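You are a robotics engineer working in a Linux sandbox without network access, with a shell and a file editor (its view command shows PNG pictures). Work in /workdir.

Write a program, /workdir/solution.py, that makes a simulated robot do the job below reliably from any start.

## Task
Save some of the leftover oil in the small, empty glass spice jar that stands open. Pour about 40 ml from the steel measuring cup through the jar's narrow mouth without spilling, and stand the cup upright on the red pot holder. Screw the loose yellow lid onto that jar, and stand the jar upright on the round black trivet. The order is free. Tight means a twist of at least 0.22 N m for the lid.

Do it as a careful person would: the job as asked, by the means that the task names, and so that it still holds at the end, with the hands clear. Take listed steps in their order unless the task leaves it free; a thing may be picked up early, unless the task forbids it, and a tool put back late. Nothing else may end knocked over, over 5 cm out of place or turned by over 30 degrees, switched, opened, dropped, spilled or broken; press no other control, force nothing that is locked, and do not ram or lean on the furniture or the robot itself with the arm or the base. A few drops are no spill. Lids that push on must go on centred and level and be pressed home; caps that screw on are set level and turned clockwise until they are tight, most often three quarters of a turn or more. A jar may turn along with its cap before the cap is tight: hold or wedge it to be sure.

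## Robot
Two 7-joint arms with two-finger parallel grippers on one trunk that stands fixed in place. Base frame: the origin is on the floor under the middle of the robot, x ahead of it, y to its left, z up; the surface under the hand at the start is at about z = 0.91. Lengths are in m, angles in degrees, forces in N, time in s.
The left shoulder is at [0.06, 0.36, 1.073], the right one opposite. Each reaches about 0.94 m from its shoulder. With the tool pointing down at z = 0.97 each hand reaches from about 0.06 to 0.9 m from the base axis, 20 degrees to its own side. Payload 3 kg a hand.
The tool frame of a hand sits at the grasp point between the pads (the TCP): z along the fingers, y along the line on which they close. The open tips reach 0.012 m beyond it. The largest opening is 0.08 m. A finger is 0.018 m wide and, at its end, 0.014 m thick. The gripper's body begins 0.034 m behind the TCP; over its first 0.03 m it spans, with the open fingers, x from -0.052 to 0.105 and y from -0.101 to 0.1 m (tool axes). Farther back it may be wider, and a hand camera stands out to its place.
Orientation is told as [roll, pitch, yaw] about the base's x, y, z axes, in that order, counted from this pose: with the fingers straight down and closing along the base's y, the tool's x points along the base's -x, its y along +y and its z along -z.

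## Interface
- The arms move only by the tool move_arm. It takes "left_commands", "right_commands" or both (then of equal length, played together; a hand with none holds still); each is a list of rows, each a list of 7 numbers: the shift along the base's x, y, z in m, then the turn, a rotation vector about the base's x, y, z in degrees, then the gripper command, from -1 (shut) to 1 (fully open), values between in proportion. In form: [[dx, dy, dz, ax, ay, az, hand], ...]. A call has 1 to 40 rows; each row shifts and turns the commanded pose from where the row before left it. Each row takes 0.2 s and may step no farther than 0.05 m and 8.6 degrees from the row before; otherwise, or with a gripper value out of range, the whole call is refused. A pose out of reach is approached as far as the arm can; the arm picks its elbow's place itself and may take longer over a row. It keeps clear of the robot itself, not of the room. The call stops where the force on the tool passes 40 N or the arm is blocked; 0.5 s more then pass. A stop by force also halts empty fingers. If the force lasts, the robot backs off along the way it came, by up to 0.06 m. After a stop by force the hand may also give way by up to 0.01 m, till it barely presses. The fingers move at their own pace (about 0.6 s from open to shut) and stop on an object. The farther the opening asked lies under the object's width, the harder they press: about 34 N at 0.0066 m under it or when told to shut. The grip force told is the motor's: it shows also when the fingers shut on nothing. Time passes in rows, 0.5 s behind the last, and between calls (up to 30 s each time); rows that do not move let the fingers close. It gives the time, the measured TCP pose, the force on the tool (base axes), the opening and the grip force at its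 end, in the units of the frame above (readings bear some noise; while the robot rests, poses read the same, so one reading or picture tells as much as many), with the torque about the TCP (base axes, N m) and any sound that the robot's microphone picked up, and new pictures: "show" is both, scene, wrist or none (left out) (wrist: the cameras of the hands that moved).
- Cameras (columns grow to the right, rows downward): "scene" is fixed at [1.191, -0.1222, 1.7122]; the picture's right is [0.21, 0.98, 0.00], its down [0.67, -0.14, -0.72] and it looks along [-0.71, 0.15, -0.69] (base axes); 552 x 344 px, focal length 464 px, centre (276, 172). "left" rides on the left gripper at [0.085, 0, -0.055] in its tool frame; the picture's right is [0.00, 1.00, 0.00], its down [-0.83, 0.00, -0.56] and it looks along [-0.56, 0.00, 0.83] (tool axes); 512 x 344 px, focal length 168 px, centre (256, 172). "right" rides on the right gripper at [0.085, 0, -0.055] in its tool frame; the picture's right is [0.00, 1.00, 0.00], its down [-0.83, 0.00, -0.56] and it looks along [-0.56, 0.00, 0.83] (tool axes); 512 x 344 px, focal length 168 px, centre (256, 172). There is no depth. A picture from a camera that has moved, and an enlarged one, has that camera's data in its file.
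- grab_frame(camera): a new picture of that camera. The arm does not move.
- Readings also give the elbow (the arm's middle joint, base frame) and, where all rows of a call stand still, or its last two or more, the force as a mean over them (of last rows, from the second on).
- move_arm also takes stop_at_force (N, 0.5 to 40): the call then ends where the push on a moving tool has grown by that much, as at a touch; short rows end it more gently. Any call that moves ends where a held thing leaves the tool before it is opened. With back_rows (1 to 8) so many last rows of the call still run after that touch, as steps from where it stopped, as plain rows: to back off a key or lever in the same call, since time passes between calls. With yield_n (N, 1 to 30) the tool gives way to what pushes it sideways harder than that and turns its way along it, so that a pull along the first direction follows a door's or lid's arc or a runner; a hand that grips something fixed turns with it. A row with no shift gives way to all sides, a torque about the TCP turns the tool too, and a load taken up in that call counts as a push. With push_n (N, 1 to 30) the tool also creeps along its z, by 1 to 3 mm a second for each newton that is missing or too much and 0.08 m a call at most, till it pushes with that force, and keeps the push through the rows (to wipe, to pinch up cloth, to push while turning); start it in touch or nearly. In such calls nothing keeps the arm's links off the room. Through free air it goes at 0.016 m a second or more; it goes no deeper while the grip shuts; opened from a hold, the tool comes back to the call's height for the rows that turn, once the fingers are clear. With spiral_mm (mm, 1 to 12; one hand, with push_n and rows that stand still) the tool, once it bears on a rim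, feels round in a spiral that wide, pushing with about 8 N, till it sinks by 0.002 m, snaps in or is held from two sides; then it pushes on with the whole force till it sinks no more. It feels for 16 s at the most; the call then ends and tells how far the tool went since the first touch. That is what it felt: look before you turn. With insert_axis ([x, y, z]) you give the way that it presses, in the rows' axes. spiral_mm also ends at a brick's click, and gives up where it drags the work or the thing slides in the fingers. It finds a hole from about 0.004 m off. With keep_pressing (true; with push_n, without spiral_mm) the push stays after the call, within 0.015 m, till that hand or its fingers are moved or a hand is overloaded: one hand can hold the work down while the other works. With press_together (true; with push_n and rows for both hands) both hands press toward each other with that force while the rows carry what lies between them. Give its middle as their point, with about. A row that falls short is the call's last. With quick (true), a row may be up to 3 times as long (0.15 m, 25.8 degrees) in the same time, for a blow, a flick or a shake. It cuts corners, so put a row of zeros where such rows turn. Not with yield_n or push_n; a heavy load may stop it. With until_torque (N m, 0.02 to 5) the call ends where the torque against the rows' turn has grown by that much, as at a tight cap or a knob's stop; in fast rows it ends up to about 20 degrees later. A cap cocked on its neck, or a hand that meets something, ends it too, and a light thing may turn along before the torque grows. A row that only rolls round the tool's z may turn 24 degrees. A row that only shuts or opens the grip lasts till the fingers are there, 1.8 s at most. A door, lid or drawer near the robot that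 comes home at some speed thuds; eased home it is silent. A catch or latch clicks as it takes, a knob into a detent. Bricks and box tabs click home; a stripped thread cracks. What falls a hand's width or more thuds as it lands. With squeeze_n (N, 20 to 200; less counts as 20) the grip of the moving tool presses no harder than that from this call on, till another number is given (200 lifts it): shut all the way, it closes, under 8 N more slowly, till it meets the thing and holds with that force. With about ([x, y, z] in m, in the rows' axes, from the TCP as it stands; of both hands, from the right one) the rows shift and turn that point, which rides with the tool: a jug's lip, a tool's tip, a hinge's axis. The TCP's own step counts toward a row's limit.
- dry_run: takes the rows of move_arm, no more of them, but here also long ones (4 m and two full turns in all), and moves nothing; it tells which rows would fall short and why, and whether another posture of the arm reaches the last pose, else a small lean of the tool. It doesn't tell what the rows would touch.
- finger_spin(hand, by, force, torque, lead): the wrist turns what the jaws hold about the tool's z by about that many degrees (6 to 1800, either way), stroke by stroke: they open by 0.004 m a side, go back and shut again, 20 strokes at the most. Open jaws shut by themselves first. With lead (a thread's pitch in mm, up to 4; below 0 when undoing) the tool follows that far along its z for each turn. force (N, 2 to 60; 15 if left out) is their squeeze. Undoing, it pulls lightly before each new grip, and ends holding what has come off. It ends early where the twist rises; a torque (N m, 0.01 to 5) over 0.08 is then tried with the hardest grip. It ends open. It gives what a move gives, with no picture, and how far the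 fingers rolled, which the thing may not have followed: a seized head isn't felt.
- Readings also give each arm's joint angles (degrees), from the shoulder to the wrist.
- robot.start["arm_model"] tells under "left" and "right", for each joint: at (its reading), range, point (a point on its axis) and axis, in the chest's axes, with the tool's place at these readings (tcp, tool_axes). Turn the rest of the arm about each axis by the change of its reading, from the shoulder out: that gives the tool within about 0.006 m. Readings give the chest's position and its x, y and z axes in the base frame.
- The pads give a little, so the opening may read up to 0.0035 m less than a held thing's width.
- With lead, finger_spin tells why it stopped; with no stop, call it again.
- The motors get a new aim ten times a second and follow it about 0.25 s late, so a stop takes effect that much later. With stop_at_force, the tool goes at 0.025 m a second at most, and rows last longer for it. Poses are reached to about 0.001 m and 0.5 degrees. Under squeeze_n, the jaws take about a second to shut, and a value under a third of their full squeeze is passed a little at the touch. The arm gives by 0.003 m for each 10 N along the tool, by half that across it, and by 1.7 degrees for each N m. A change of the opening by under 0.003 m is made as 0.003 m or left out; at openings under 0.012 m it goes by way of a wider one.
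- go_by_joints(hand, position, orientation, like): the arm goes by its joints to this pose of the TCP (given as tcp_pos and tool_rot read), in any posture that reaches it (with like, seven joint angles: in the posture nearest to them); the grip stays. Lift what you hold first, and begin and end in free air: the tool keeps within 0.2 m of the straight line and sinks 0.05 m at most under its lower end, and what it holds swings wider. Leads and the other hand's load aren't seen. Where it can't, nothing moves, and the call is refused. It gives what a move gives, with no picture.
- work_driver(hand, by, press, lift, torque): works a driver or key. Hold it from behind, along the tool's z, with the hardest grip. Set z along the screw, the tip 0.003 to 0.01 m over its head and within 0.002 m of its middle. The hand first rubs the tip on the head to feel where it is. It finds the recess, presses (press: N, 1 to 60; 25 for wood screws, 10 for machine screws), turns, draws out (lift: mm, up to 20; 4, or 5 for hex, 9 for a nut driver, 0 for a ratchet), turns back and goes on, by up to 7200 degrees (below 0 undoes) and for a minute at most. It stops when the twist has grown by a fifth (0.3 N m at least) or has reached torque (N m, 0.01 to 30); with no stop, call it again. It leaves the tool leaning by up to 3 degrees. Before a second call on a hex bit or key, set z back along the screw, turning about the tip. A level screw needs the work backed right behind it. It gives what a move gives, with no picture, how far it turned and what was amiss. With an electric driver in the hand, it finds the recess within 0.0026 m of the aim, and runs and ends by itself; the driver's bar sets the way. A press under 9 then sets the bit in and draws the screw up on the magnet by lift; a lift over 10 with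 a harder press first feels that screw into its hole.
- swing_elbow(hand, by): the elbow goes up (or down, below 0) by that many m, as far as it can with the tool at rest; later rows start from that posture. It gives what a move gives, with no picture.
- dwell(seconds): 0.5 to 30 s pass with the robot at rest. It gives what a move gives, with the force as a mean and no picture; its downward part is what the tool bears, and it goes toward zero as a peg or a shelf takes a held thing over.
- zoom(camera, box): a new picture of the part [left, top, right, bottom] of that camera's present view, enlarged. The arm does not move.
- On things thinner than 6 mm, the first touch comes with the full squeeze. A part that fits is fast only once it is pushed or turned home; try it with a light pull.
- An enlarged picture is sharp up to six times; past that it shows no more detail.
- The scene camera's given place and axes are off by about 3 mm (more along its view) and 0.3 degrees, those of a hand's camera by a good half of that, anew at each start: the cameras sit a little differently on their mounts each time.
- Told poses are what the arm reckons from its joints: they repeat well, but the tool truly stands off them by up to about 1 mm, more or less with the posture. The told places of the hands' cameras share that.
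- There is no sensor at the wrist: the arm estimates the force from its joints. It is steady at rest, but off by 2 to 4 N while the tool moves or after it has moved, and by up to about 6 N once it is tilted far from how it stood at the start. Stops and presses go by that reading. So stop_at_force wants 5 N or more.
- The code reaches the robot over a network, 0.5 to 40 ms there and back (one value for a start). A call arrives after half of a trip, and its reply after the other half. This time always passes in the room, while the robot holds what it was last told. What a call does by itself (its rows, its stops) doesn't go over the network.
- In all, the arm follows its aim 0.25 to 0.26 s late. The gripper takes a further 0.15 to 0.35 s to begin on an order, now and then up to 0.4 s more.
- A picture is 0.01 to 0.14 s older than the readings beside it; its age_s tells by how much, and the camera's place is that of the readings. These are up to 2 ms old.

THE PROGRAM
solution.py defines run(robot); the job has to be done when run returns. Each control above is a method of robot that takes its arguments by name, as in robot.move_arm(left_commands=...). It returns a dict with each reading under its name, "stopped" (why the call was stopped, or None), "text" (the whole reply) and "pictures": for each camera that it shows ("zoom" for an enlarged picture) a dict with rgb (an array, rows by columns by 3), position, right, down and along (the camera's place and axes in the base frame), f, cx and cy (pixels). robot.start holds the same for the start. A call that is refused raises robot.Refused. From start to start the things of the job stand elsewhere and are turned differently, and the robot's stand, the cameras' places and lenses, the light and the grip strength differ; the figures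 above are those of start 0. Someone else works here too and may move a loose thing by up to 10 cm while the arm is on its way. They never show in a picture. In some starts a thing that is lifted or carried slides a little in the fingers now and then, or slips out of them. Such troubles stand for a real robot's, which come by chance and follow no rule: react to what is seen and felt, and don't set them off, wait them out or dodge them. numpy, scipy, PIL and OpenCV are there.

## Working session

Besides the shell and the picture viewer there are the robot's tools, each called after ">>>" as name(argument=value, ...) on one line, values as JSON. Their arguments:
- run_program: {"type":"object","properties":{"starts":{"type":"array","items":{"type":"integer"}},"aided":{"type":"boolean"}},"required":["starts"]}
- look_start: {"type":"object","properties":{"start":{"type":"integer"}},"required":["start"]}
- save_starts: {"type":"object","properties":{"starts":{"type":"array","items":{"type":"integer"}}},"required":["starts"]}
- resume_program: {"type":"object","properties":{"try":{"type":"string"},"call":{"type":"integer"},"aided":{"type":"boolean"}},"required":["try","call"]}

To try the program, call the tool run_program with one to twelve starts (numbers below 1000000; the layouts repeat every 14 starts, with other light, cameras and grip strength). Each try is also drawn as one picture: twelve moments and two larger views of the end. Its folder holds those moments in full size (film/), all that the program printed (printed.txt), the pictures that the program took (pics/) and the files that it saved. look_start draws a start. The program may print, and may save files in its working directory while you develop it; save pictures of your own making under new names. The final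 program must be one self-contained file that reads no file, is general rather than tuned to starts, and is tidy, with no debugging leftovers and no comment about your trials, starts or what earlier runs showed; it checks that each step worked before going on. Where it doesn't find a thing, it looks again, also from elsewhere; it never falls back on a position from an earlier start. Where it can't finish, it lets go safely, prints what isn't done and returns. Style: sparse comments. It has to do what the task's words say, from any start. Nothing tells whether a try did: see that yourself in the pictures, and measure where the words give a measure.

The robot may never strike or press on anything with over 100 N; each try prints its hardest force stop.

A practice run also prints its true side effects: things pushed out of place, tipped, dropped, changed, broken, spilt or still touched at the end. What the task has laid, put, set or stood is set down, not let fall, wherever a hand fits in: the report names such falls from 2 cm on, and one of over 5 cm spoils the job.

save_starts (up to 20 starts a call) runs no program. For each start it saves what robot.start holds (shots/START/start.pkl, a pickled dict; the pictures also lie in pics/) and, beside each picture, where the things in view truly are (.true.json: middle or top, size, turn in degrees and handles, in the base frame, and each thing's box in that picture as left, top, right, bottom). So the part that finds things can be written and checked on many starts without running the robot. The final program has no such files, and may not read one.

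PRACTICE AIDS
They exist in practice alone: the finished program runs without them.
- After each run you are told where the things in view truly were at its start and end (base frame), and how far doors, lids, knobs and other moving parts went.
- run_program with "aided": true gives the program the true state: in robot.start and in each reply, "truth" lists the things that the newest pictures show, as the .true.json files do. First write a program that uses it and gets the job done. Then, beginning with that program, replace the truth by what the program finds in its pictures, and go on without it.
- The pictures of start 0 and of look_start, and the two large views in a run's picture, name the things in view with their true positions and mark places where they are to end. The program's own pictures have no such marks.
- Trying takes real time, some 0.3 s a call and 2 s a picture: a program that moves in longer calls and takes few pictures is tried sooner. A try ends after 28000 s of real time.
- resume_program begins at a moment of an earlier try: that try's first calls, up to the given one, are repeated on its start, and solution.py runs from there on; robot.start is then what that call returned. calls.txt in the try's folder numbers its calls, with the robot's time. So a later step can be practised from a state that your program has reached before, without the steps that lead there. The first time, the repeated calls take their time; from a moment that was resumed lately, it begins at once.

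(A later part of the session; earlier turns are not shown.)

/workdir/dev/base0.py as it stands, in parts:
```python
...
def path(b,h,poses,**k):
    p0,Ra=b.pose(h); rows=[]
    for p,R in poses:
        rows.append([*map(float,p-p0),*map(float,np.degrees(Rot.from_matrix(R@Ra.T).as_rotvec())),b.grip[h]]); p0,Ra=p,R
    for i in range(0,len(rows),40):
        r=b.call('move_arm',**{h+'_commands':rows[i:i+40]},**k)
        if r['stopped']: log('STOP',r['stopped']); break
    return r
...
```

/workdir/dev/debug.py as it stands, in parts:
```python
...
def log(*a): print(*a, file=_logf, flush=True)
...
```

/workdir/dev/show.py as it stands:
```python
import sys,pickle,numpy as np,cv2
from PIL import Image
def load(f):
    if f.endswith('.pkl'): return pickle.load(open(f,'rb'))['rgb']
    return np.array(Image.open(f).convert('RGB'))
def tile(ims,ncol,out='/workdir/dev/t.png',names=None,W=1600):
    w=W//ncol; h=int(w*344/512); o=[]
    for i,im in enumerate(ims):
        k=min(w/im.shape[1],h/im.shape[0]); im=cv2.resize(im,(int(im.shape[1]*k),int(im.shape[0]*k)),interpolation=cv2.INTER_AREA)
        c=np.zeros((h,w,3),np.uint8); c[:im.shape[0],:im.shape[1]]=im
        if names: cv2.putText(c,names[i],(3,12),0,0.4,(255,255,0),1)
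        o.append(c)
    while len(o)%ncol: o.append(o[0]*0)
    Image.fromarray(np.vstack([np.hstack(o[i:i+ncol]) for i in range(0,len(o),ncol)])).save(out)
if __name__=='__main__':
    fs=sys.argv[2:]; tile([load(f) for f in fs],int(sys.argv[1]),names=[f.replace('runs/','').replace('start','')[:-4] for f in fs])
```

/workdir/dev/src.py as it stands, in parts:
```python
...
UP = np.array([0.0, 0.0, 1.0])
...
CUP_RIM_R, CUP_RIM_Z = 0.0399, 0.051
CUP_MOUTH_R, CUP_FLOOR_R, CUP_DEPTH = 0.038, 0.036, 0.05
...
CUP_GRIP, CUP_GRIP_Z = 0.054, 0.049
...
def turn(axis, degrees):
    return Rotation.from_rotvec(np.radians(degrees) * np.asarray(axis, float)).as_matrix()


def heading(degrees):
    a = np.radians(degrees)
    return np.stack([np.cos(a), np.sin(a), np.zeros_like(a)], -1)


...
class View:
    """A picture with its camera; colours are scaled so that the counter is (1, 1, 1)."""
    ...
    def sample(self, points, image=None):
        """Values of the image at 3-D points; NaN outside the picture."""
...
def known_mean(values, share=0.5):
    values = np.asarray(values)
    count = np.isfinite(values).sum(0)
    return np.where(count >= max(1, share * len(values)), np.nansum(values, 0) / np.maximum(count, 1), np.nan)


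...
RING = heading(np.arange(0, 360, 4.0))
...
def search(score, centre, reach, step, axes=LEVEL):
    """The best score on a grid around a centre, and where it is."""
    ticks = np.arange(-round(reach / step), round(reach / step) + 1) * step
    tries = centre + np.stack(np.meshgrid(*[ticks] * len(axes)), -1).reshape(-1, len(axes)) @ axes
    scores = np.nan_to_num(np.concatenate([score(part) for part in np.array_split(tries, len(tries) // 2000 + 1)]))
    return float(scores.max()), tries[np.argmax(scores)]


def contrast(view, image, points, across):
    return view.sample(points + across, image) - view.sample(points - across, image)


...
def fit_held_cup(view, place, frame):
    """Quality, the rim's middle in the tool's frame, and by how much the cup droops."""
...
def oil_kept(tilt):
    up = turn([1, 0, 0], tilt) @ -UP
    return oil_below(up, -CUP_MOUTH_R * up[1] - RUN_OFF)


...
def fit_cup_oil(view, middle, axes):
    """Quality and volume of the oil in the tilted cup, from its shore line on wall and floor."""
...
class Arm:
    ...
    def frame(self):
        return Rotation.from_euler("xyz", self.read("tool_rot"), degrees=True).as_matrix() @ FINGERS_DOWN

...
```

View /workdir/dev/t.png

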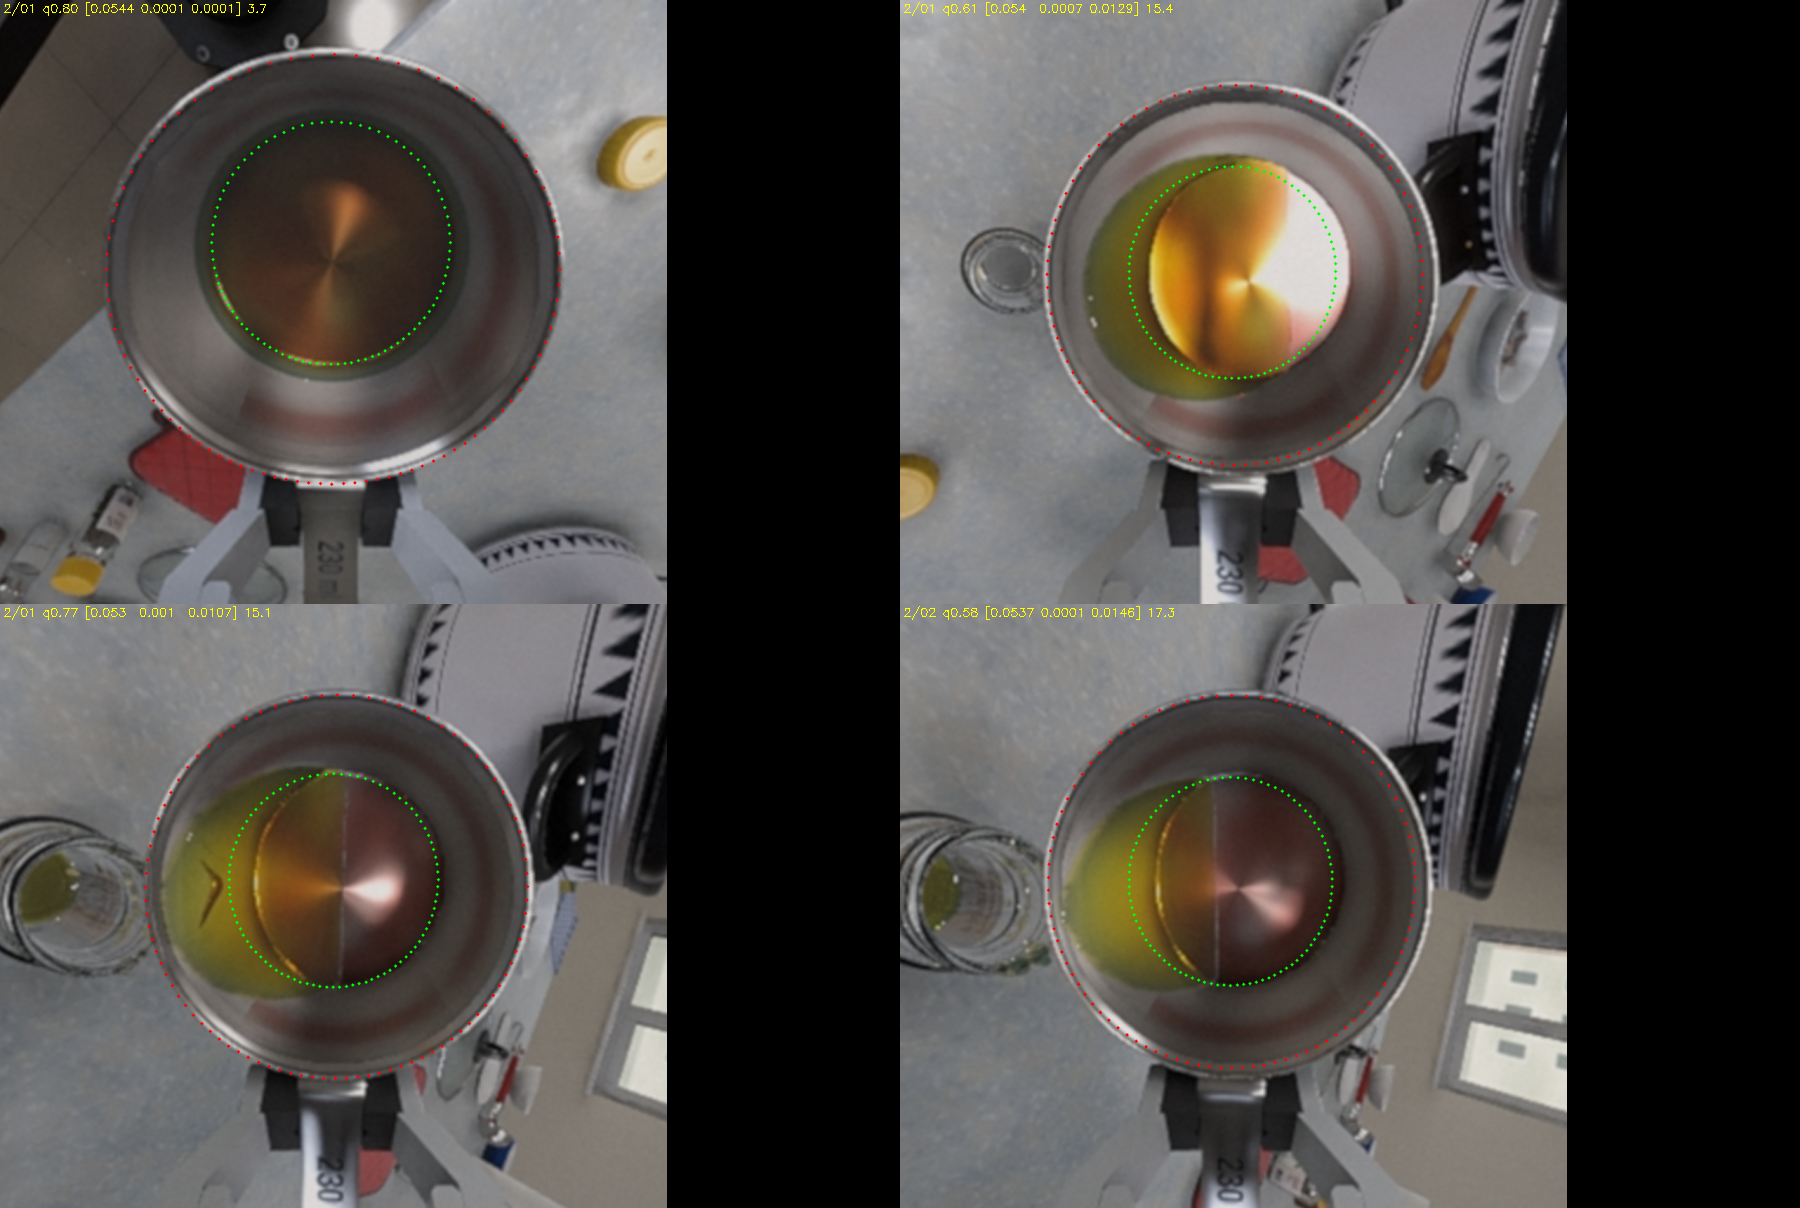

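```bash
cd /workdir; cat > dev/tfloor.py <<'E'
import sys,glob,pickle,re; sys.path.insert(0,'dev')
from src import *
from multiprocessing import Pool
np.set_printoptions(precision=4,suppress=True,linewidth=200)
def LV(f):
    d=pickle.load(open(f,'rb')); return View(d,white=d['white']),d
def copper(v): return np.log((v.rgb[...,0]+0.03)/(v.rgb[...,1]+0.03))
def one(f):
    v,d=LV(f); q,rim,droop=fit_held_cup(v,d['place'],d['frame'])
    axes=d['frame']@turn([0,-1,0],droop); mid=d['place']+d['frame']@rim
    img=copper(v); ring=RING@axes.T; out=[]
    for r in np.arange(0.031,0.0381,0.0005):
        sc=lambda c: known_mean(np.tanh(-contrast(v,img,c[:,None]+r*ring,0.001*ring).T/0.15))
        s,c=search(sc,mid+CUP_DEPTH*axes[:,2],0.008,5e-4,axes.T[:2]); s,c=search(sc,c,5e-4,1e-4,axes.T[:2]); out.append((s,r,*((c-mid)@axes)[:2]))
    s,r,x,y=max(out); tilt=np.degrees(np.arccos(-d['frame'][2,2]))
    return f'{f[5:-20]} tilt {tilt:3.0f} q {q:.2f} droop {droop:5.1f} floor q {s:.2f} r {r:.4f} dx {np.degrees(x/0.05):5.1f} dy {np.degrees(y/0.05):5.1f}'
if __name__=='__main__':
    fs=[f for r in sys.argv[1:] for f in sorted(glob.glob(r+'/*r_see_held_cup.pkl'))[::3]]
    print(*Pool(8).map(one,fs),sep='\n')
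E
nproc; python dev/tfloor.py runs/033_start20{0,2,3,9} runs/033_start211
```

```text
2
033_start200/00 tilt   0 q 0.86 droop  -0.3 floor q 0.40 r 0.0370 dx  -2.6 dy   1.6
033_start200/00 tilt  18 q 0.81 droop  -0.6 floor q 0.43 r 0.0370 dx  -2.1 dy  -1.7
033_start200/01 tilt  39 q 0.76 droop   0.3 floor q 0.48 r 0.0360 dx  -0.3 dy  -0.6
033_start200/01 tilt  49 q 0.80 droop   0.7 floor q 0.53 r 0.0350 dx  -0.0 dy   0.7
033_start200/01 tilt  54 q 0.80 droop   0.7 floor q 0.53 r 0.0360 dx   0.2 dy  -0.3
033_start200/02 tilt  59 q 0.80 droop   0.6 floor q 0.53 r 0.0350 dx  -0.1 dy   1.3
033_start200/02 tilt  64 q 0.81 droop   1.5 floor q 0.57 r 0.0355 dx   1.4 dy   0.7
033_start200/02 tilt  70 q 0.82 droop   0.7 floor q 0.58 r 0.0355 dx   0.1 dy   1.3
033_start200/03 tilt   0 q 0.89 droop  -0.1 floor q 0.38 r 0.0350 dx  -1.0 dy   0.0
033_start202/01 tilt   0 q 0.80 droop   3.7 floor q 0.54 r 0.0375 dx  -0.9 dy  -0.8
033_start202/01 tilt  24 q 0.68 droop  21.0 floor q 0.35 r 0.0370 dx   7.3 dy   0.3
033_start202/01 tilt  41 q 0.56 droop  16.9 floor q 0.63 r 0.0365 dx   0.7 dy   4.8
033_start202/01 tilt  51 q 0.80 droop  18.3 floor q 0.64 r 0.0345 dx   2.9 dy   4.7
033_start202/02 tilt  57 q 0.58 droop  17.3 floor q 0.66 r 0.0360 dx   0.5 dy   5.3
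033_start202/02 tilt  61 q 0.57 droop  17.5 floor q 0.67 r 0.0360 dx   0.6 dy   5.4
033_start202/02 tilt  67 q 0.72 droop  16.2 floor q 0.69 r 0.0355 dx   0.5 dy   3.2
033_start202/03 tilt  72 q 0.72 droop  16.2 floor q 0.70 r 0.0355 dx   0.7 dy   3.0
033_start202/03 tilt  17 q 0.79 droop  15.2 floor q 0.61 r 0.0355 dx  -0.8 dy   3.0
033_start203/00 tilt   0 q 0.90 droop  -0.0 floor q 0.55 r 0.0380 dx  -3.2 dy  -0.8
033_start203/00 tilt  18 q 0.94 droop   0.9 floor q 0.55 r 0.0370 dx  -1.5 dy  -1.8
033_start203/01 tilt  39 q 0.94 droop   0.8 floor q 0.50 r 0.0375 dx  -0.2 dy  -1.3
033_start203/01 tilt  48 q 0.87 droop   2.4 floor q 0.60 r 0.0360 dx  -0.3 dy  -0.0
033_start203/01 tilt  54 q 0.84 droop   2.8 floor q 0.63 r 0.0350 dx   1.1 dy   1.1
033_start203/02 tilt  59 q 0.84 droop   3.4 floor q 0.64 r 0.0355 dx   1.4 dy   0.5
033_start203/02 tilt  64 q 0.88 droop   2.8 floor q 0.66 r 0.0355 dx   0.0 dy   0.9
033_start203/02 tilt  69 q 0.86 droop   3.0 floor q 0.67 r 0.0355 dx   0.1 dy   0.7
033_start209/00 tilt   0 q 0.89 droop  -0.8 floor q 0.46 r 0.0370 dx  -2.3 dy  -1.8
033_start209/00 tilt  18 q 0.87 droop  -0.6 floor q 0.41 r 0.0370 dx  -2.2 dy  -2.9
033_start209/01 tilt  39 q 0.80 droop   0.8 floor q 0.46 r 0.0330 dx   0.5 dy   3.7
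033_start209/01 tilt  48 q 0.82 droop   0.4 floor q 0.49 r 0.0355 dx   0.3 dy  -0.1
033_start209/01 tilt  54 q 0.82 droop   0.7 floor q 0.54 r 0.0355 dx   1.0 dy   0.5
033_start209/02 tilt  59 q 0.76 droop  -0.0 floor q 0.55 r 0.0350 dx  -0.7 dy   1.3
033_start209/02 tilt  64 q 0.78 droop  -0.1 floor q 0.54 r 0.0350 dx  -0.9 dy   1.5
033_start209/02 tilt  69 q 0.82 droop   0.8 floor q 0.56 r 0.0350 dx   0.5 dy   0.8
033_start211/01 tilt   1 q 0.84 droop  -0.2 floor q 0.43 r 0.0365 dx  -2.9 dy   1.5
033_start211/01 tilt  19 q 0.93 droop   4.9 floor q 0.59 r 0.0370 dx  -0.7 dy  -1.1
033_start211/01 tilt  40 q 0.86 droop   6.5 floor q 0.54 r 0.0365 dx   1.7 dy  -0.7
033_start211/01 tilt  49 q 0.82 droop   7.0 floor q 0.57 r 0.0355 dx   1.8 dy   1.8
033_start211/02 tilt  54 q 0.86 droop   7.2 floor q 0.59 r 0.0355 dx   1.7 dy   1.0
033_start211/02 tilt  59 q 0.83 droop   7.5 floor q 0.60 r 0.0345 dx   1.1 dy   2.6
033_start211/02 tilt  64 q 0.79 droop   7.7 floor q 0.62 r 0.0355 dx   0.7 dy   0.3
033_start211/03 tilt  70 q 0.83 droop   8.0 floor q 0.65 r 0.0355 dx   1.3 dy   1.3
```

```bash
cd /workdir; cat > dev/theld4.py <<'E'
import sys,glob,pickle,re; sys.path.insert(0,'dev')
from src import *
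from show import tile
def LV(f):
    d=pickle.load(open(f,'rb')); return View(d,white=d['white']),d
ims=[];names=[]
for f in sys.argv[1:]:
    v,d=LV(f); q,rim,droop=fit_held_cup(v,d['place'],d['frame'])
    axes=d['frame']@turn([0,-1,0],droop); mid=d['place']+d['frame']@rim
    g=np.linspace(-0.055,0.055,400); X,Y=np.meshgrid(-g,g,indexing='ij')
    P=mid+np.dstack([X,Y,X*0+CUP_DEPTH])@axes.T
    rgb=np.nan_to_num(v.sample(P)); im=np.uint8(np.clip(rgb*d['white']*1.2,0,255)).copy()
    c=np.log((rgb[...,0]+.03)/(rgb[...,1]+.03)); c=np.uint8(np.clip(c*400+60,0,255)); c=np.dstack([c]*3).copy()
    for a in (im,c):
        for u in RING[::3]: cv2.circle(a,(int(200+u[0]*0.0355/0.055*200),int(200+u[1]*0.0355/0.055*200)),1,(0,255,0),-1)
    ims.append(np.hstack([im,c])); names.append(f'{f[5:-20]} q{q:.2f} {droop:.1f}')
from PIL import Image
for i,n in zip(ims,names): cv2.putText(i,n,(3,12),0,0.4,(255,255,0),1)
Image.fromarray(np.vstack([np.hstack(ims[i:i+2]) for i in range(0,len(ims),2)])).save('dev/t.png')
E
python dev/theld4.py $(ls runs/033_start209/*held_cup.pkl | sed -n '1p;7p;9p;20p') $(ls runs/033_start203/*held_cup.pkl | sed -n '7p;14p')
```

```text
(no output)
```

View /workdir/dev/t.png

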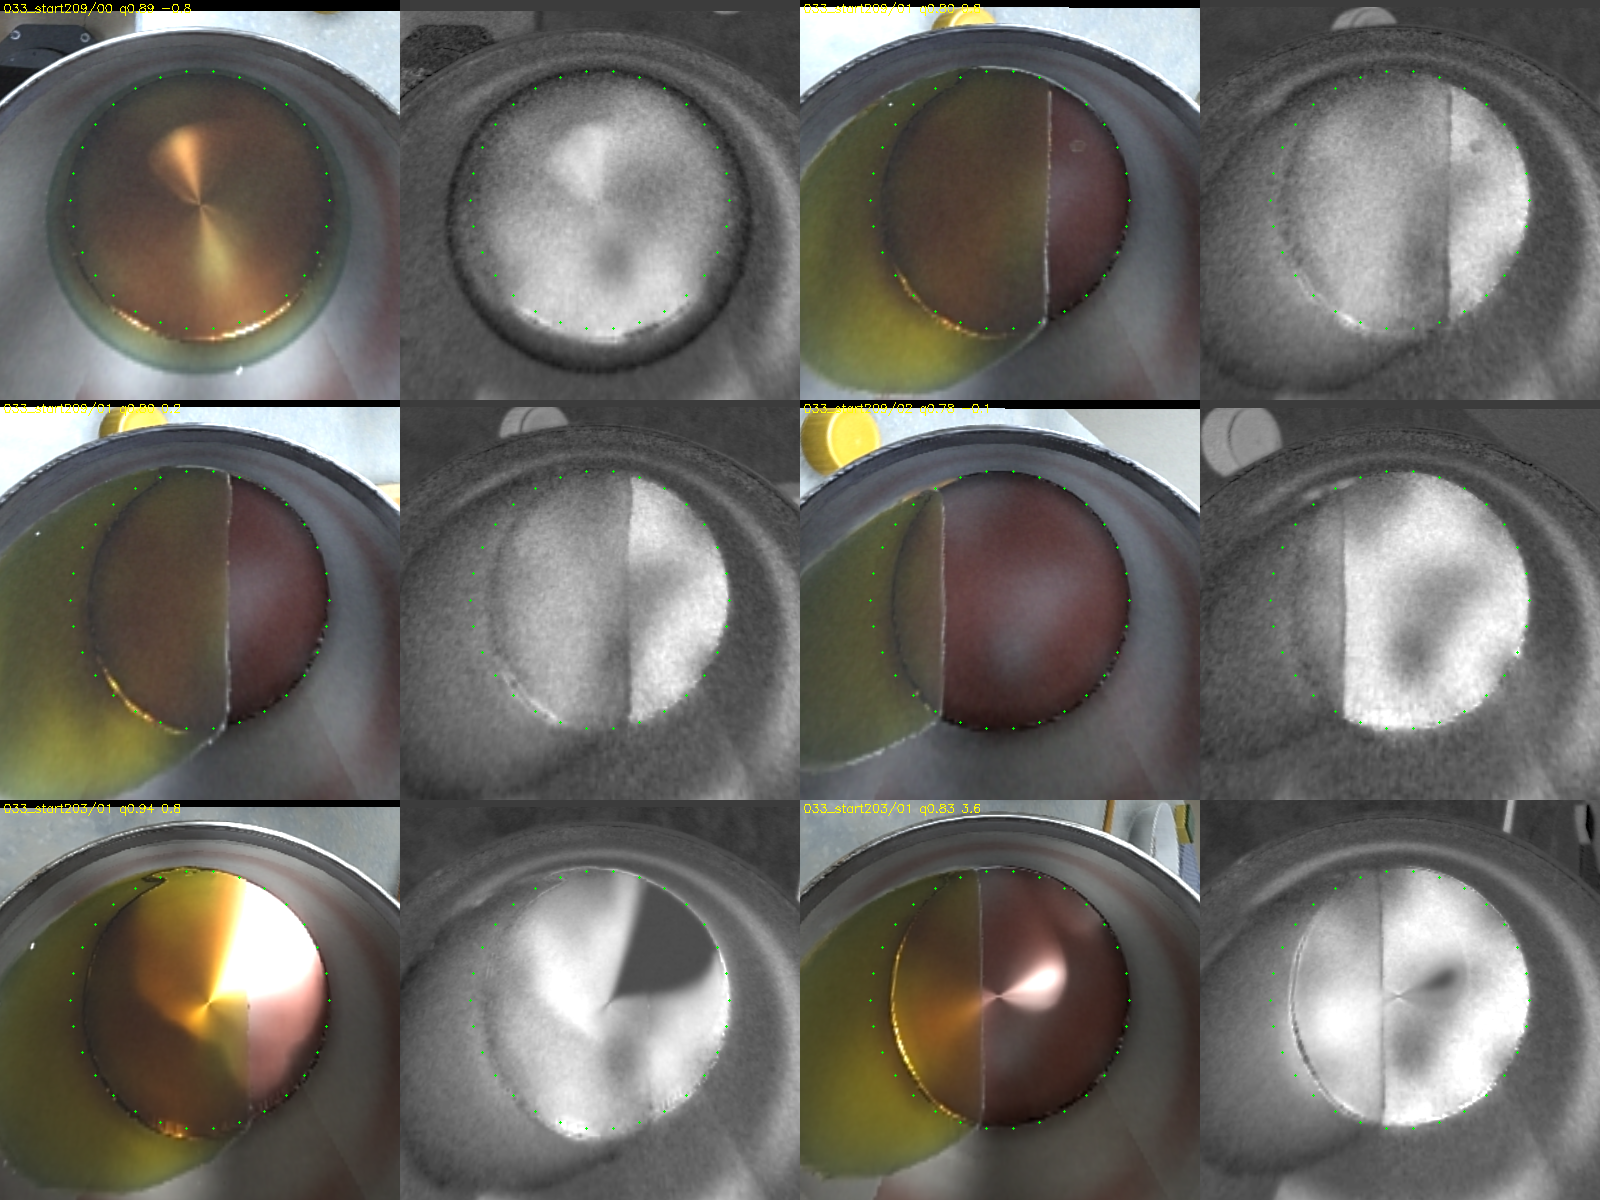

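```bash
cd /workdir; cat > dev/theld5.py <<'E'
import sys,glob,pickle,re,time; sys.path.insert(0,'dev')
from src import *
from multiprocessing import Pool
np.set_printoptions(precision=4,suppress=True,linewidth=200)
def LV(f):
    d=pickle.load(open(f,'rb')); return View(d,white=d['white']),d
def fit2(view, place, frame):
    light = view.light; copper=np.log((view.rgb[...,0]+0.03)/(view.rgb[...,1]+0.03))
    arc, dry = heading(np.arange(-160, 161, 2.0)), heading(np.arange(35, 146, 3.0))
    tilted = frame[2, 1] > 0.45

    def score(tries, width):
        axes = Rotation.from_rotvec(np.pad(tries[:, 3:], ((0, 0), (0, 1))) / -CUP_GRIP).as_matrix() @ frame.T
        rim = contrast(view, light, place + (tries[:, None, :3] + CUP_RIM_R * arc) @ axes, width * arc @ axes)
        return known_mean(np.tanh(abs(rim).T / 0.3))
    def floor(tries):
        axes = Rotation.from_rotvec(np.pad(tries[:, 3:], ((0, 0), (0, 1))) / -CUP_GRIP).as_matrix() @ frame.T
        e = contrast(view, copper, place + (tries[:, None, :3] + 0.0355 * dry + CUP_DEPTH * UP) @ axes, 0.001 * dry @ axes)
        return known_mean(np.tanh(-e.T / 0.3))

    best = np.array([CUP_GRIP, 0, CUP_GRIP_Z - CUP_RIM_Z, 0, -0.011])
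    for reach, step, free in ((0.019, 5e-4, [0, 4]), (0.004, 8e-4, [0, 1, 2, 4])):
        best = search(lambda tries: score(tries, 5e-4), best, reach, step, np.eye(5)[free])[1]
    if tilted:
        best = search(floor, best, 0.008, 2e-4, np.eye(5)[[3]])[1]
    def cost(x):
        return -np.nan_to_num(score(x[None], 3e-4)[0] + (0.5 * floor(x[None])[0] if tilted else -50 * abs(x[3])))
    fit = minimize(cost, best, method="Nelder-Mead", options={"initial_simplex": best + 5e-4 * np.eye(6, 5), "xatol": 2e-5})
    sag = np.degrees(np.r_[fit.x[3:], 0] / CUP_GRIP)
    return score(fit.x[None],3e-4)[0], turn(sag, 1) @ fit.x[:3], sag, floor(fit.x[None])[0]
def one(f):
    v,d=LV(f); q0,rim0,droop=fit_held_cup(v,d['place'],d['frame']); t=time.time()
    q,rim,sag,fl=fit2(v,d['place'],d['frame']); t=time.time()-t
    o0=fit_cup_oil(v,d['place']+d['frame']@rim0,d['frame']@turn([0,-1,0],droop)); ax=d['frame']@turn(sag,1); o=fit_cup_oil(v,d['place']+d['frame']@rim,ax)
    tilt=np.degrees(np.arccos(-ax[2,2])); t0=np.degrees(np.arccos(-(d['frame']@turn([0,-1,0],droop))[2,2]))
    return f'{f[5:-19]} old: tilt {t0:4.1f} q {q0:.2f} droop {droop:5.1f} oil {o0[1]:.1f} | tilt {tilt:4.1f} q {q:.2f} fl {fl:.2f} rim {rim} roll {sag[0]:5.1f} droop {-sag[1]:5.1f} oil {o[0]:.2f} {o[1]:.1f} kept {oil_kept(tilt):.1f} {t:.2f}s'
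if __name__=='__main__':
    fs=[f for r in sys.argv[2:] for f in sorted(glob.glob(r+'/*r_see_held_cup.pkl'))[::int(sys.argv[1])]]
    print(*Pool(2).map(one,fs),sep='\n')
E
python dev/theld5.py 1 runs/033_start202 | cut -c10-; python dev/theld5.py 3 runs/033_start20{3,9} runs/033_start211 | cut -c10-
```

```text
202/010 old: tilt  3.9 q 0.80 droop   3.7 oil 56.9 | tilt  4.2 q 0.80 fl 0.18 rim [0.0545 0.0001 0.0002] roll  -0.0 droop   4.0 oil 0.06 57.0 kept 198.8 0.69s
202/011 old: tilt 16.2 q 0.67 droop  15.8 oil 68.2 | tilt 14.5 q 0.75 fl 0.13 rim [0.0535 0.0017 0.0107] roll  -0.0 droop  14.1 oil 0.10 49.6 kept 167.6 0.72s
202/012 old: tilt 11.1 q 0.65 droop  16.1 oil 34.0 | tilt 11.8 q 0.81 fl 0.22 rim [0.0531 0.0019 0.01  ] roll  -0.2 droop  12.3 oil 0.10 27.1 kept 175.8 0.71s
202/013 old: tilt 18.8 q 0.68 droop  21.0 oil 46.5 | tilt 18.2 q 0.83 fl 0.21 rim [0.0543 0.0018 0.0103] roll   0.0 droop  16.9 oil 0.38 42.8 kept 156.0 0.69s
202/014 old: tilt 25.5 q 0.61 droop  15.5 oil 47.1 | tilt 25.3 q 0.82 fl 0.12 rim [0.0541 0.0018 0.0104] roll   0.0 droop  16.4 oil 0.44 45.8 kept 131.8 0.58s
202/015 old: tilt 31.8 q 0.61 droop  15.4 oil 42.8 | tilt 37.9 q 0.72 fl 0.33 rim [0.0535 0.0004 0.0091] roll  -6.0 droop  12.3 oil 0.47 51.1 kept 83.9 0.66s
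202/016 old: tilt 39.1 q 0.56 droop  16.9 oil 53.5 | tilt 41.3 q 0.73 fl 0.48 rim [0.0539 0.001  0.0113] roll  -2.3 droop  15.9 oil 0.51 50.7 kept 72.0 0.66s
202/017 old: tilt 46.1 q 0.75 droop  13.2 oil 48.6 | tilt 48.4 q 0.69 fl 0.60 rim [0.0534 0.0013 0.0105] roll  -2.4 droop  14.5 oil 0.49 47.0 kept 51.2 0.65s
202/018 old: tilt 47.9 q 0.77 droop  15.1 oil 42.0 | tilt 50.4 q 0.67 fl 0.60 rim [0.0529 0.0008 0.01  ] roll  -2.6 droop  14.5 oil 0.49 40.1 kept 46.1 0.60s
202/019 old: tilt 49.5 q 0.80 droop  18.3 oil 38.6 | tilt 52.9 q 0.81 fl 0.62 rim [0.053  0.0002 0.0114] roll  -3.6 droop  14.8 oil 0.51 37.9 kept 40.5 0.69s
202/020 old: tilt 51.8 q 0.65 droop  15.4 oil 35.0 | tilt 55.3 q 0.85 fl 0.62 rim [0.0531 0.0001 0.0114] roll  -3.5 droop  14.9 oil 0.50 34.7 kept 35.5 0.72s
202/021 old: tilt 52.8 q 0.65 droop  15.4 oil 32.7 | tilt 55.4 q 0.67 fl 0.63 rim [0.0529 0.0009 0.0102] roll  -2.6 droop  14.6 oil 0.46 32.2 kept 35.4 0.72s
202/022 old: tilt 55.4 q 0.58 droop  17.3 oil 29.8 | tilt 57.4 q 0.61 fl 0.62 rim [0.0532 0.0017 0.0113] roll  -2.1 droop  14.1 oil 0.43 25.4 kept 31.3 0.72s
202/023 old: tilt 56.9 q 0.68 droop  16.0 oil 24.7 | tilt 59.4 q 0.68 fl 0.64 rim [0.053  0.0009 0.0102] roll  -2.5 droop  14.7 oil 0.47 24.6 kept 27.8 0.58s
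202/024 old: tilt 58.3 q 0.69 droop  15.9 oil 23.1 | tilt 60.8 q 0.67 fl 0.63 rim [0.053  0.0008 0.0102] roll  -2.5 droop  14.8 oil 0.47 22.5 kept 25.5 0.54s
202/025 old: tilt 60.2 q 0.57 droop  17.5 oil 23.3 | tilt 62.7 q 0.68 fl 0.64 rim [0.0531 0.001  0.0105] roll  -2.6 droop  14.3 oil 0.46 19.9 kept 22.4 0.67s
202/026 old: tilt 62.5 q 0.69 droop  16.2 oil 16.9 | tilt 66.1 q 0.80 fl 0.66 rim [0.053  0.0001 0.0113] roll  -3.6 droop  14.7 oil 0.46 16.8 kept 17.4 0.67s
202/027 old: tilt 63.9 q 0.70 droop  15.8 oil 15.3 | tilt 67.2 q 0.80 fl 0.66 rim [0.053  0.0003 0.0112] roll  -3.3 droop  14.4 oil 0.45 14.7 kept 15.8 0.67s
202/028 old: tilt 65.9 q 0.72 droop  16.2 oil 12.8 | tilt 68.7 q 0.64 fl 0.64 rim [0.0541 0.0007 0.0109] roll  -2.8 droop  16.2 oil 0.44 12.9 kept 14.0 0.66s
202/029 old: tilt 67.5 q 0.72 droop  15.9 oil 11.5 | tilt 70.9 q 0.80 fl 0.67 rim [0.053  0.0002 0.0111] roll  -3.4 droop  14.4 oil 0.45 11.6 kept 11.4 0.76s
202/030 old: tilt 69.2 q 0.56 droop  17.3 oil 11.9 | tilt 71.3 q 0.68 fl 0.58 rim [0.0542 0.0016 0.012 ] roll  -2.2 droop  17.5 oil 0.39 9.8 kept 10.8 0.66s
202/031 old: tilt 71.4 q 0.72 droop  16.2 oil 7.4 | tilt 74.8 q 0.79 fl 0.67 rim [0.053  0.0003 0.0111] roll  -3.4 droop  14.5 oil 0.43 7.3 kept 7.2 0.61s
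202/032 old: tilt 72.8 q 0.72 droop  16.3 oil 6.7 | tilt 76.2 q 0.79 fl 0.68 rim [0.053  0.0003 0.0112] roll  -3.4 droop  14.7 oil 0.42 5.6 kept 5.9 0.60s
202/034 old: tilt  1.2 q 0.82 droop  17.5 oil 155.5 | tilt  0.5 q 0.81 fl 0.11 rim [0.0528 0.0015 0.0115] roll  -0.0 droop  15.8 oil 0.02 149.4 kept 210.0 0.54s
202/035 old: tilt  2.1 q 0.79 droop  15.2 oil 159.2 | tilt  1.1 q 0.73 fl 0.16 rim [0.0537 0.0015 0.0102] roll  -0.0 droop  16.2 oil 0.02 156.6 kept 208.2 0.56s
203/006 old: tilt  0.0 q 0.90 droop  -0.0 oil 60.0 | tilt  0.8 q 0.84 fl 0.16 rim [ 0.0533  0.0002 -0.0013] roll   0.0 droop   0.8 oil 0.04 61.7 kept 209.2 0.52s
203/009 old: tilt 17.8 q 0.94 droop   0.9 oil 62.9 | tilt 18.0 q 0.93 fl 0.27 rim [ 0.0529  0.     -0.0005] roll  -0.0 droop  -0.3 oil 0.10 61.6 kept 156.5 0.57s
203/012 old: tilt 39.1 q 0.94 droop   0.8 oil 52.7 | tilt 40.4 q 0.90 fl 0.48 rim [ 0.0529 -0.0005 -0.0004] roll  -1.2 droop  -0.3 oil 0.44 52.0 kept 75.2 0.62s
203/015 old: tilt 48.1 q 0.87 droop   2.4 oil 51.5 | tilt 49.6 q 0.82 fl 0.62 rim [ 0.0537 -0.0006  0.001 ] roll  -1.5 droop   1.9 oil 0.52 51.7 kept 48.2 0.66s
203/018 old: tilt 53.6 q 0.84 droop   2.8 oil 36.8 | tilt 54.0 q 0.83 fl 0.54 rim [ 0.053  -0.0005  0.0006] roll  -0.3 droop  -0.6 oil 0.44 38.2 kept 38.2 0.66s
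203/021 old: tilt 58.9 q 0.84 droop   3.4 oil 26.6 | tilt 58.7 q 0.93 fl 0.60 rim [ 0.0531 -0.0001  0.0004] roll   0.2 droop   0.7 oil 0.48 26.5 kept 29.1 0.63s
203/024 old: tilt 64.1 q 0.88 droop   2.8 oil 20.1 | tilt 63.9 q 0.92 fl 0.60 rim [ 0.0529 -0.0001  0.0003] roll   0.2 droop   0.1 oil 0.41 19.5 kept 20.6 0.53s
203/027 old: tilt 69.3 q 0.86 droop   3.0 oil 13.6 | tilt 69.3 q 0.92 fl 0.67 rim [ 0.0535 -0.0001  0.001 ] roll   0.0 droop   2.3 oil 0.42 13.6 kept 13.3 0.54s
209/006 old: tilt  0.8 q 0.89 droop  -0.8 oil 50.1 | tilt  1.2 q 0.89 fl 0.20 rim [ 0.0521 -0.0001 -0.0029] roll  -0.0 droop  -1.2 oil 0.15 51.5 kept 207.9 0.50s
209/009 old: tilt 17.9 q 0.87 droop  -0.6 oil 44.2 | tilt 18.0 q 0.84 fl 0.23 rim [ 0.0531  0.0001 -0.0017] roll  -0.0 droop   2.1 oil 0.10 63.3 kept 156.4 0.55s
209/012 old: tilt 39.2 q 0.80 droop   0.8 oil 52.6 | tilt 39.4 q 0.80 fl 0.50 rim [ 0.0531  0.     -0.0016] roll  -0.1 droop   2.1 oil 0.39 52.5 kept 78.6 0.51s
209/015 old: tilt 48.4 q 0.82 droop   0.4 oil 50.0 | tilt 48.2 q 0.82 fl 0.59 rim [ 0.0524  0.0002 -0.0019] roll   0.2 droop   0.7 oil 0.35 50.8 kept 51.8 0.52s
209/018 old: tilt 53.9 q 0.82 droop   0.7 oil 37.5 | tilt 53.4 q 0.82 fl 0.60 rim [ 0.0522  0.0002 -0.0017] roll   0.5 droop   0.3 oil 0.33 38.0 kept 39.5 0.53s
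209/021 old: tilt 58.9 q 0.76 droop  -0.0 oil 28.3 | tilt 58.7 q 0.80 fl 0.62 rim [ 0.0521  0.0003 -0.002 ] roll   0.2 droop   0.0 oil 0.28 27.1 kept 29.1 0.52s
209/024 old: tilt 64.2 q 0.78 droop  -0.1 oil 20.2 | tilt 64.4 q 0.79 fl 0.59 rim [ 0.0523  0.     -0.0015] roll  -0.2 droop   0.6 oil 0.26 19.8 kept 19.8 0.52s
209/027 old: tilt 69.1 q 0.82 droop   0.8 oil 14.4 | tilt 68.9 q 0.82 fl 0.57 rim [ 0.0524  0.0001 -0.0013] roll   0.2 droop   0.7 oil 0.26 14.3 kept 13.7 0.51s
211/010 old: tilt  0.4 q 0.84 droop  -0.2 oil 43.4 | tilt  1.5 q 0.83 fl 0.20 rim [ 0.0545  0.0002 -0.0019] roll   0.1 droop   0.9 oil 0.06 58.3 kept 207.1 0.49s
211/013 old: tilt 18.0 q 0.93 droop   4.9 oil 62.4 | tilt 18.1 q 0.93 fl 0.38 rim [ 0.0541 -0.      0.0039] roll  -0.0 droop   4.5 oil 0.16 62.3 kept 156.2 0.50s
211/016 old: tilt 39.2 q 0.86 droop   6.5 oil 52.6 | tilt 40.1 q 0.91 fl 0.54 rim [ 0.0542 -0.0004  0.004 ] roll  -0.9 droop   4.6 oil 0.44 52.1 kept 75.9 0.61s
211/019 old: tilt 48.2 q 0.82 droop   7.0 oil 48.5 | tilt 49.8 q 0.86 fl 0.60 rim [ 0.054  -0.0008  0.0042] roll  -1.6 droop   4.3 oil 0.45 48.6 kept 47.6 0.65s
211/022 old: tilt 53.5 q 0.86 droop   7.2 oil 36.1 | tilt 53.8 q 0.91 fl 0.60 rim [ 0.0542 -0.0001  0.0046] roll  -0.2 droop   5.2 oil 0.43 35.5 kept 38.6 0.63s
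211/025 old: tilt 58.5 q 0.83 droop   7.5 oil 26.4 | tilt 59.4 q 0.90 fl 0.62 rim [ 0.0542 -0.0006  0.0049] roll  -0.9 droop   5.4 oil 0.45 26.2 kept 27.9 0.53s
211/028 old: tilt 64.0 q 0.79 droop   7.7 oil 18.6 | tilt 64.1 q 0.88 fl 0.58 rim [ 0.0539 -0.0001  0.0049] roll  -0.1 droop   4.8 oil 0.40 18.6 kept 20.3 0.54s
211/031 old: tilt 69.4 q 0.83 droop   8.0 oil 12.4 | tilt 70.3 q 0.89 fl 0.63 rim [ 0.054  -0.0007  0.0052] roll  -0.9 droop   5.5 oil 0.40 12.5 kept 12.0 0.59s
```

```bash
cd /workdir; cat > dev/theld6.py <<'E'
import sys,glob,pickle,re,time; sys.path.insert(0,'dev')
from src import *
from multiprocessing import Pool
np.set_printoptions(precision=2,suppress=True,linewidth=200)
def LV(f):
    d=pickle.load(open(f,'rb')); return View(d,white=d['white']),d
def fit2(view, place, frame, insets=(0,), stages=(), sat=0.3, w=3e-4, wf=0.5):
    light = view.light; copper=np.log((view.rgb[...,0]+0.03)/(view.rgb[...,1]+0.03))
    arc, dry = heading(np.arange(-160, 161, 3.0)), heading(np.arange(35, 146, 3.0))
    tilted = frame[2, 1] > 0.45

    def score(tries, width, floor=0):
        axes = Rotation.from_rotvec(np.pad(tries[:, 3:], ((0, 0), (0, 1))) / -CUP_GRIP).as_matrix() @ frame.T
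        pts=place + (tries[:, None, :3] + CUP_RIM_R * arc) @ axes; out=arc@axes
        rim = sum(abs(contrast(view, light, pts - i*out, width * out)) for i in insets)
        s=known_mean(np.tanh(rim.T / sat))
        if floor:
            e = contrast(view, copper, place + (tries[:, None, :3] + 0.0355 * dry + CUP_DEPTH * UP) @ axes, 0.001 * dry @ axes)
            s=s+floor*known_mean(np.tanh(-e.T / 0.3))
        return s
    best = np.array([CUP_GRIP, 0, CUP_GRIP_Z - CUP_RIM_Z, 0, -0.011])
    for reach, step, free, width in stages:
        if 3 in free and not tilted: free=[i for i in free if i!=3]
        if free: best = search(lambda tries: score(tries, width, wf*(3 in free)), best, reach, step, np.eye(5)[free])[1]
    def cost(x):
        return -np.nan_to_num(score(x[None], w, wf*tilted)[0] -50 * abs(x[3])*(not tilted))
    fit = minimize(cost, best, method="Nelder-Mead", options={"initial_simplex": best + 5e-4 * np.eye(6, 5), "xatol": 2e-5})
    sag = np.degrees(np.r_[fit.x[3:], 0] / CUP_GRIP)
    return -fit.fun, turn(sag, 1) @ fit.x[:3], sag
S1=((0.019, 5e-4, [0, 4],5e-4), (0.004, 8e-4, [0, 1, 2, 4],5e-4),(0.008,2e-4,[3],3e-4))
S2=((0.019, 5e-4, [0, 4],5e-4), (0.004, 8e-4, [0, 1, 2, 4],5e-4),(0.008,2e-4,[3],3e-4),(0.0012,3e-4,[1,2,3],3e-4))
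S3=((0.019, 5e-4, [0, 4],5e-4), (0.004, 8e-4, [0, 1, 2, 4],5e-4),(0.008,2e-4,[3],3e-4),(0.0012,4e-4,[0,1,2,3,4],3e-4))
V={'old':None,'a':dict(stages=S1),'b':dict(stages=S2),'c':dict(stages=S3),'d':dict(stages=S1,insets=(0,0.0012),sat=0.4,w=5e-4),'e':dict(stages=S1,insets=(0,0.0012),sat=0.8,w=5e-4),
   'f':dict(stages=S2,sat=0.6),'g':dict(stages=S2,sat=0.6,w=5e-4),'h':dict(stages=S2,insets=(0,0.0015),sat=0.8,w=4e-4)}
def one(a):
    f,k=a; v,d=LV(f)
    if d['frame'][2,1]<0.45: return None
    if V[k] is None: q,rim,dr=fit_held_cup(v,d['place'],d['frame']); sag=[0,-dr]
    else: q,rim,sag=fit2(v,d['place'],d['frame'],**V[k])
    lip=rim-turn(np.r_[sag[:2],0],1)@[0,CUP_MOUTH_R,0]
    return [q,*lip*1e3,sag[0],-sag[1]]
if __name__=='__main__':
  P=Pool(2)
  for k in sys.argv[1].split(','):
    print('==',k); t=time.time(); tot=[]
    for r in sys.argv[2:]:
        o=np.array([x for x in P.map(one,[(f,k) for f in sorted(glob.glob(r+'/*r_see_held_cup.pkl'))[::2]]) if x is not None]); tot.append(o.std(0))
        print(r[-3:],o.mean(0),o.std(0))
    print('   mean std',np.mean(tot,0),f'{time.time()-t:.0f}s')
E
python dev/theld6.py old,a,b,c,d,e,f,g,h runs/033_start20{0,2,3,9} runs/033_start211
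```

```text
== old
200 [  0.8   52.91 -37.75  -1.74   0.     0.69] [0.02 0.13 0.05 0.29 0.   0.36]
202 [  0.66  53.49 -36.84  12.99   0.    16.3 ] [0.07 0.24 0.74 1.16 0.   0.73]
203 [  0.87  53.83 -38.19   0.57   0.     2.51] [0.03 0.26 0.14 0.48 0.   0.74]
209 [  0.81  52.3  -37.95  -1.67   0.     0.52] [0.02 0.28 0.07 0.28 0.   0.37]
211 [  0.83  54.69 -38.29   4.84   0.     7.24] [0.02 0.26 0.11 0.43 0.   0.51]
   mean std [0.03 0.23 0.22 0.53 0.   0.54] 5s
== a
200 [  1.1   52.85 -37.78  -1.69  -0.16   0.41] [0.01 0.08 0.09 0.23 0.12 0.37]
202 [  1.09  52.83 -37.55  13.14  -3.26  14.87] [0.07 0.15 0.33 0.85 0.47 0.62]
203 [  1.18  53.12 -38.33   0.64  -0.39   0.57] [0.05 0.38 0.27 0.79 0.74 1.04]
209 [  1.1   52.44 -37.92  -1.73   0.03   0.86] [0.02 0.33 0.07 0.3  0.18 0.69]
211 [  1.19  54.09 -38.61   5.4   -1.12   5.07] [0.04 0.14 0.17 0.43 0.4  0.85]
   mean std [0.04 0.22 0.19 0.52 0.38 0.72] 10s
== b
200 [  1.1   52.92 -37.7   -1.61  -0.11   0.48] [0.03 0.14 0.13 0.43 0.2  0.35]
202 [  1.12  52.75 -37.91  13.56  -3.66  14.91] [0.04 0.22 0.17 0.52 0.28 0.84]
203 [  1.2   53.31 -38.3    0.7   -0.33   1.04] [0.05 0.29 0.18 0.39 0.57 1.02]
209 [  1.1   52.49 -37.81  -1.86   0.27   0.86] [0.03 0.28 0.16 0.34 0.36 0.65]
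211 [  1.19  54.08 -38.62   5.42  -1.11   5.13] [0.03 0.21 0.13 0.33 0.41 0.81]
   mean std [0.04 0.23 0.15 0.4  0.36 0.73] 11s
== c
200 [  1.11  52.96 -37.82  -1.59  -0.23   0.78] [0.01 0.1  0.11 0.3  0.21 0.4 ]
202 [  1.13  52.77 -37.82  13.72  -3.65  14.91] [0.02 0.2  0.11 0.16 0.19 0.65]
203 [  1.22  53.29 -38.4    0.81  -0.5    1.2 ] [0.05 0.14 0.13 0.27 0.43 0.62]
209 [  1.1   52.37 -37.92  -1.72   0.02   0.85] [0.02 0.2  0.08 0.27 0.16 0.54]
211 [  1.19  54.11 -38.56   5.31  -0.97   5.08] [0.04 0.11 0.11 0.33 0.3  0.68]
   mean std [0.03 0.15 0.1  0.27 0.26 0.58] 19s
== d
200 [  1.21  54.   -37.39  -2.56   0.33   1.4 ] [0.01 0.48 0.6  0.56 0.57 0.84]
202 [  1.21  53.37 -37.1   12.01  -2.55  14.41] [0.03 0.71 0.27 0.52 0.38 1.11]
203 [  1.28  53.93 -38.49  -0.22  -0.24   1.5 ] [0.03 0.63 0.33 0.93 0.27 1.12]
209 [  1.2   53.07 -38.08  -1.77  -0.07   1.07] [0.01 0.39 0.32 0.15 0.21 0.59]
211 [  1.26  55.13 -38.17   4.38  -0.42   5.88] [0.02 0.48 0.18 0.76 0.42 1.04]
   mean std [0.02 0.54 0.34 0.58 0.37 0.94] 17s
== e
200 [  1.04  54.03 -37.3   -2.4    0.3    1.46] [0.02 0.44 0.65 0.82 0.74 0.9 ]
202 [  1.02  53.63 -36.81  11.6   -2.17  14.88] [0.03 0.4  0.3  0.43 0.4  0.78]
203 [  1.15  54.   -38.29  -0.3   -0.03   1.63] [0.05 0.57 0.32 0.76 0.33 1.13]
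209 [  1.05  52.85 -37.97  -1.93  -0.02   0.84] [0.03 0.37 0.44 0.31 0.24 0.49]
211 [  1.11  55.05 -38.07   4.6   -0.41   5.88] [0.04 0.54 0.25 0.53 0.41 1.19]
   mean std [0.03 0.46 0.39 0.57 0.42 0.9 ] 17s
== f
200 [  0.92  52.94 -37.77  -1.68  -0.13   0.66] [0.01 0.08 0.05 0.28 0.16 0.39]
202 [  0.93  52.61 -37.76  13.39  -3.42  14.34] [0.02 0.08 0.08 0.38 0.23 0.28]
203 [  1.06  53.11 -38.34   0.54  -0.38   0.59] [0.1  0.19 0.3  0.41 0.62 1.18]
209 [  0.92  52.48 -37.84  -1.8    0.21   0.74] [0.03 0.29 0.08 0.34 0.26 0.71]
211 [  0.99  54.27 -38.54   5.48  -1.08   5.77] [0.11 0.53 0.13 0.7  0.4  2.3 ]
   mean std [0.06 0.23 0.13 0.42 0.33 0.97] 11s
== g
200 [  1.03  53.25 -37.88  -1.7   -0.23   0.84] [0.02 0.07 0.13 0.24 0.22 0.31]
202 [  1.01  52.77 -37.74  13.2   -3.28  14.59] [0.02 0.1  0.09 0.48 0.21 0.38]
203 [  1.09  53.13 -38.4    0.61  -0.47   0.58] [0.09 0.37 0.3  0.36 0.52 1.16]
209 [  1.03  52.64 -37.9   -1.89   0.17   0.71] [0.02 0.08 0.11 0.25 0.26 0.34]
211 [  1.05  54.33 -38.57   5.48  -1.15   5.8 ] [0.08 0.55 0.17 0.77 0.45 2.29]
   mean std [0.05 0.24 0.16 0.42 0.33 0.9 ] 11s
== h
200 [  0.97  53.03 -37.96  -1.79  -0.17  -0.01] [0.02 0.11 0.31 0.3  0.25 0.37]
202 [  0.94  52.96 -37.2   10.94  -2.27  13.54] [0.02 0.95 0.33 0.95 0.49 1.52]
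203 [  1.1   53.71 -38.65   0.18  -0.52   0.85] [0.07 0.75 0.27 0.67 0.43 0.72]
209 [  0.99  52.48 -37.86  -2.02   0.2    0.56] [0.01 0.03 0.06 0.17 0.12 0.17]
211 [  1.03  55.27 -38.45   4.43  -0.68   6.17] [0.02 0.79 0.38 0.66 0.57 1.36]
   mean std [0.03 0.53 0.27 0.55 0.37 0.83] 20s
```

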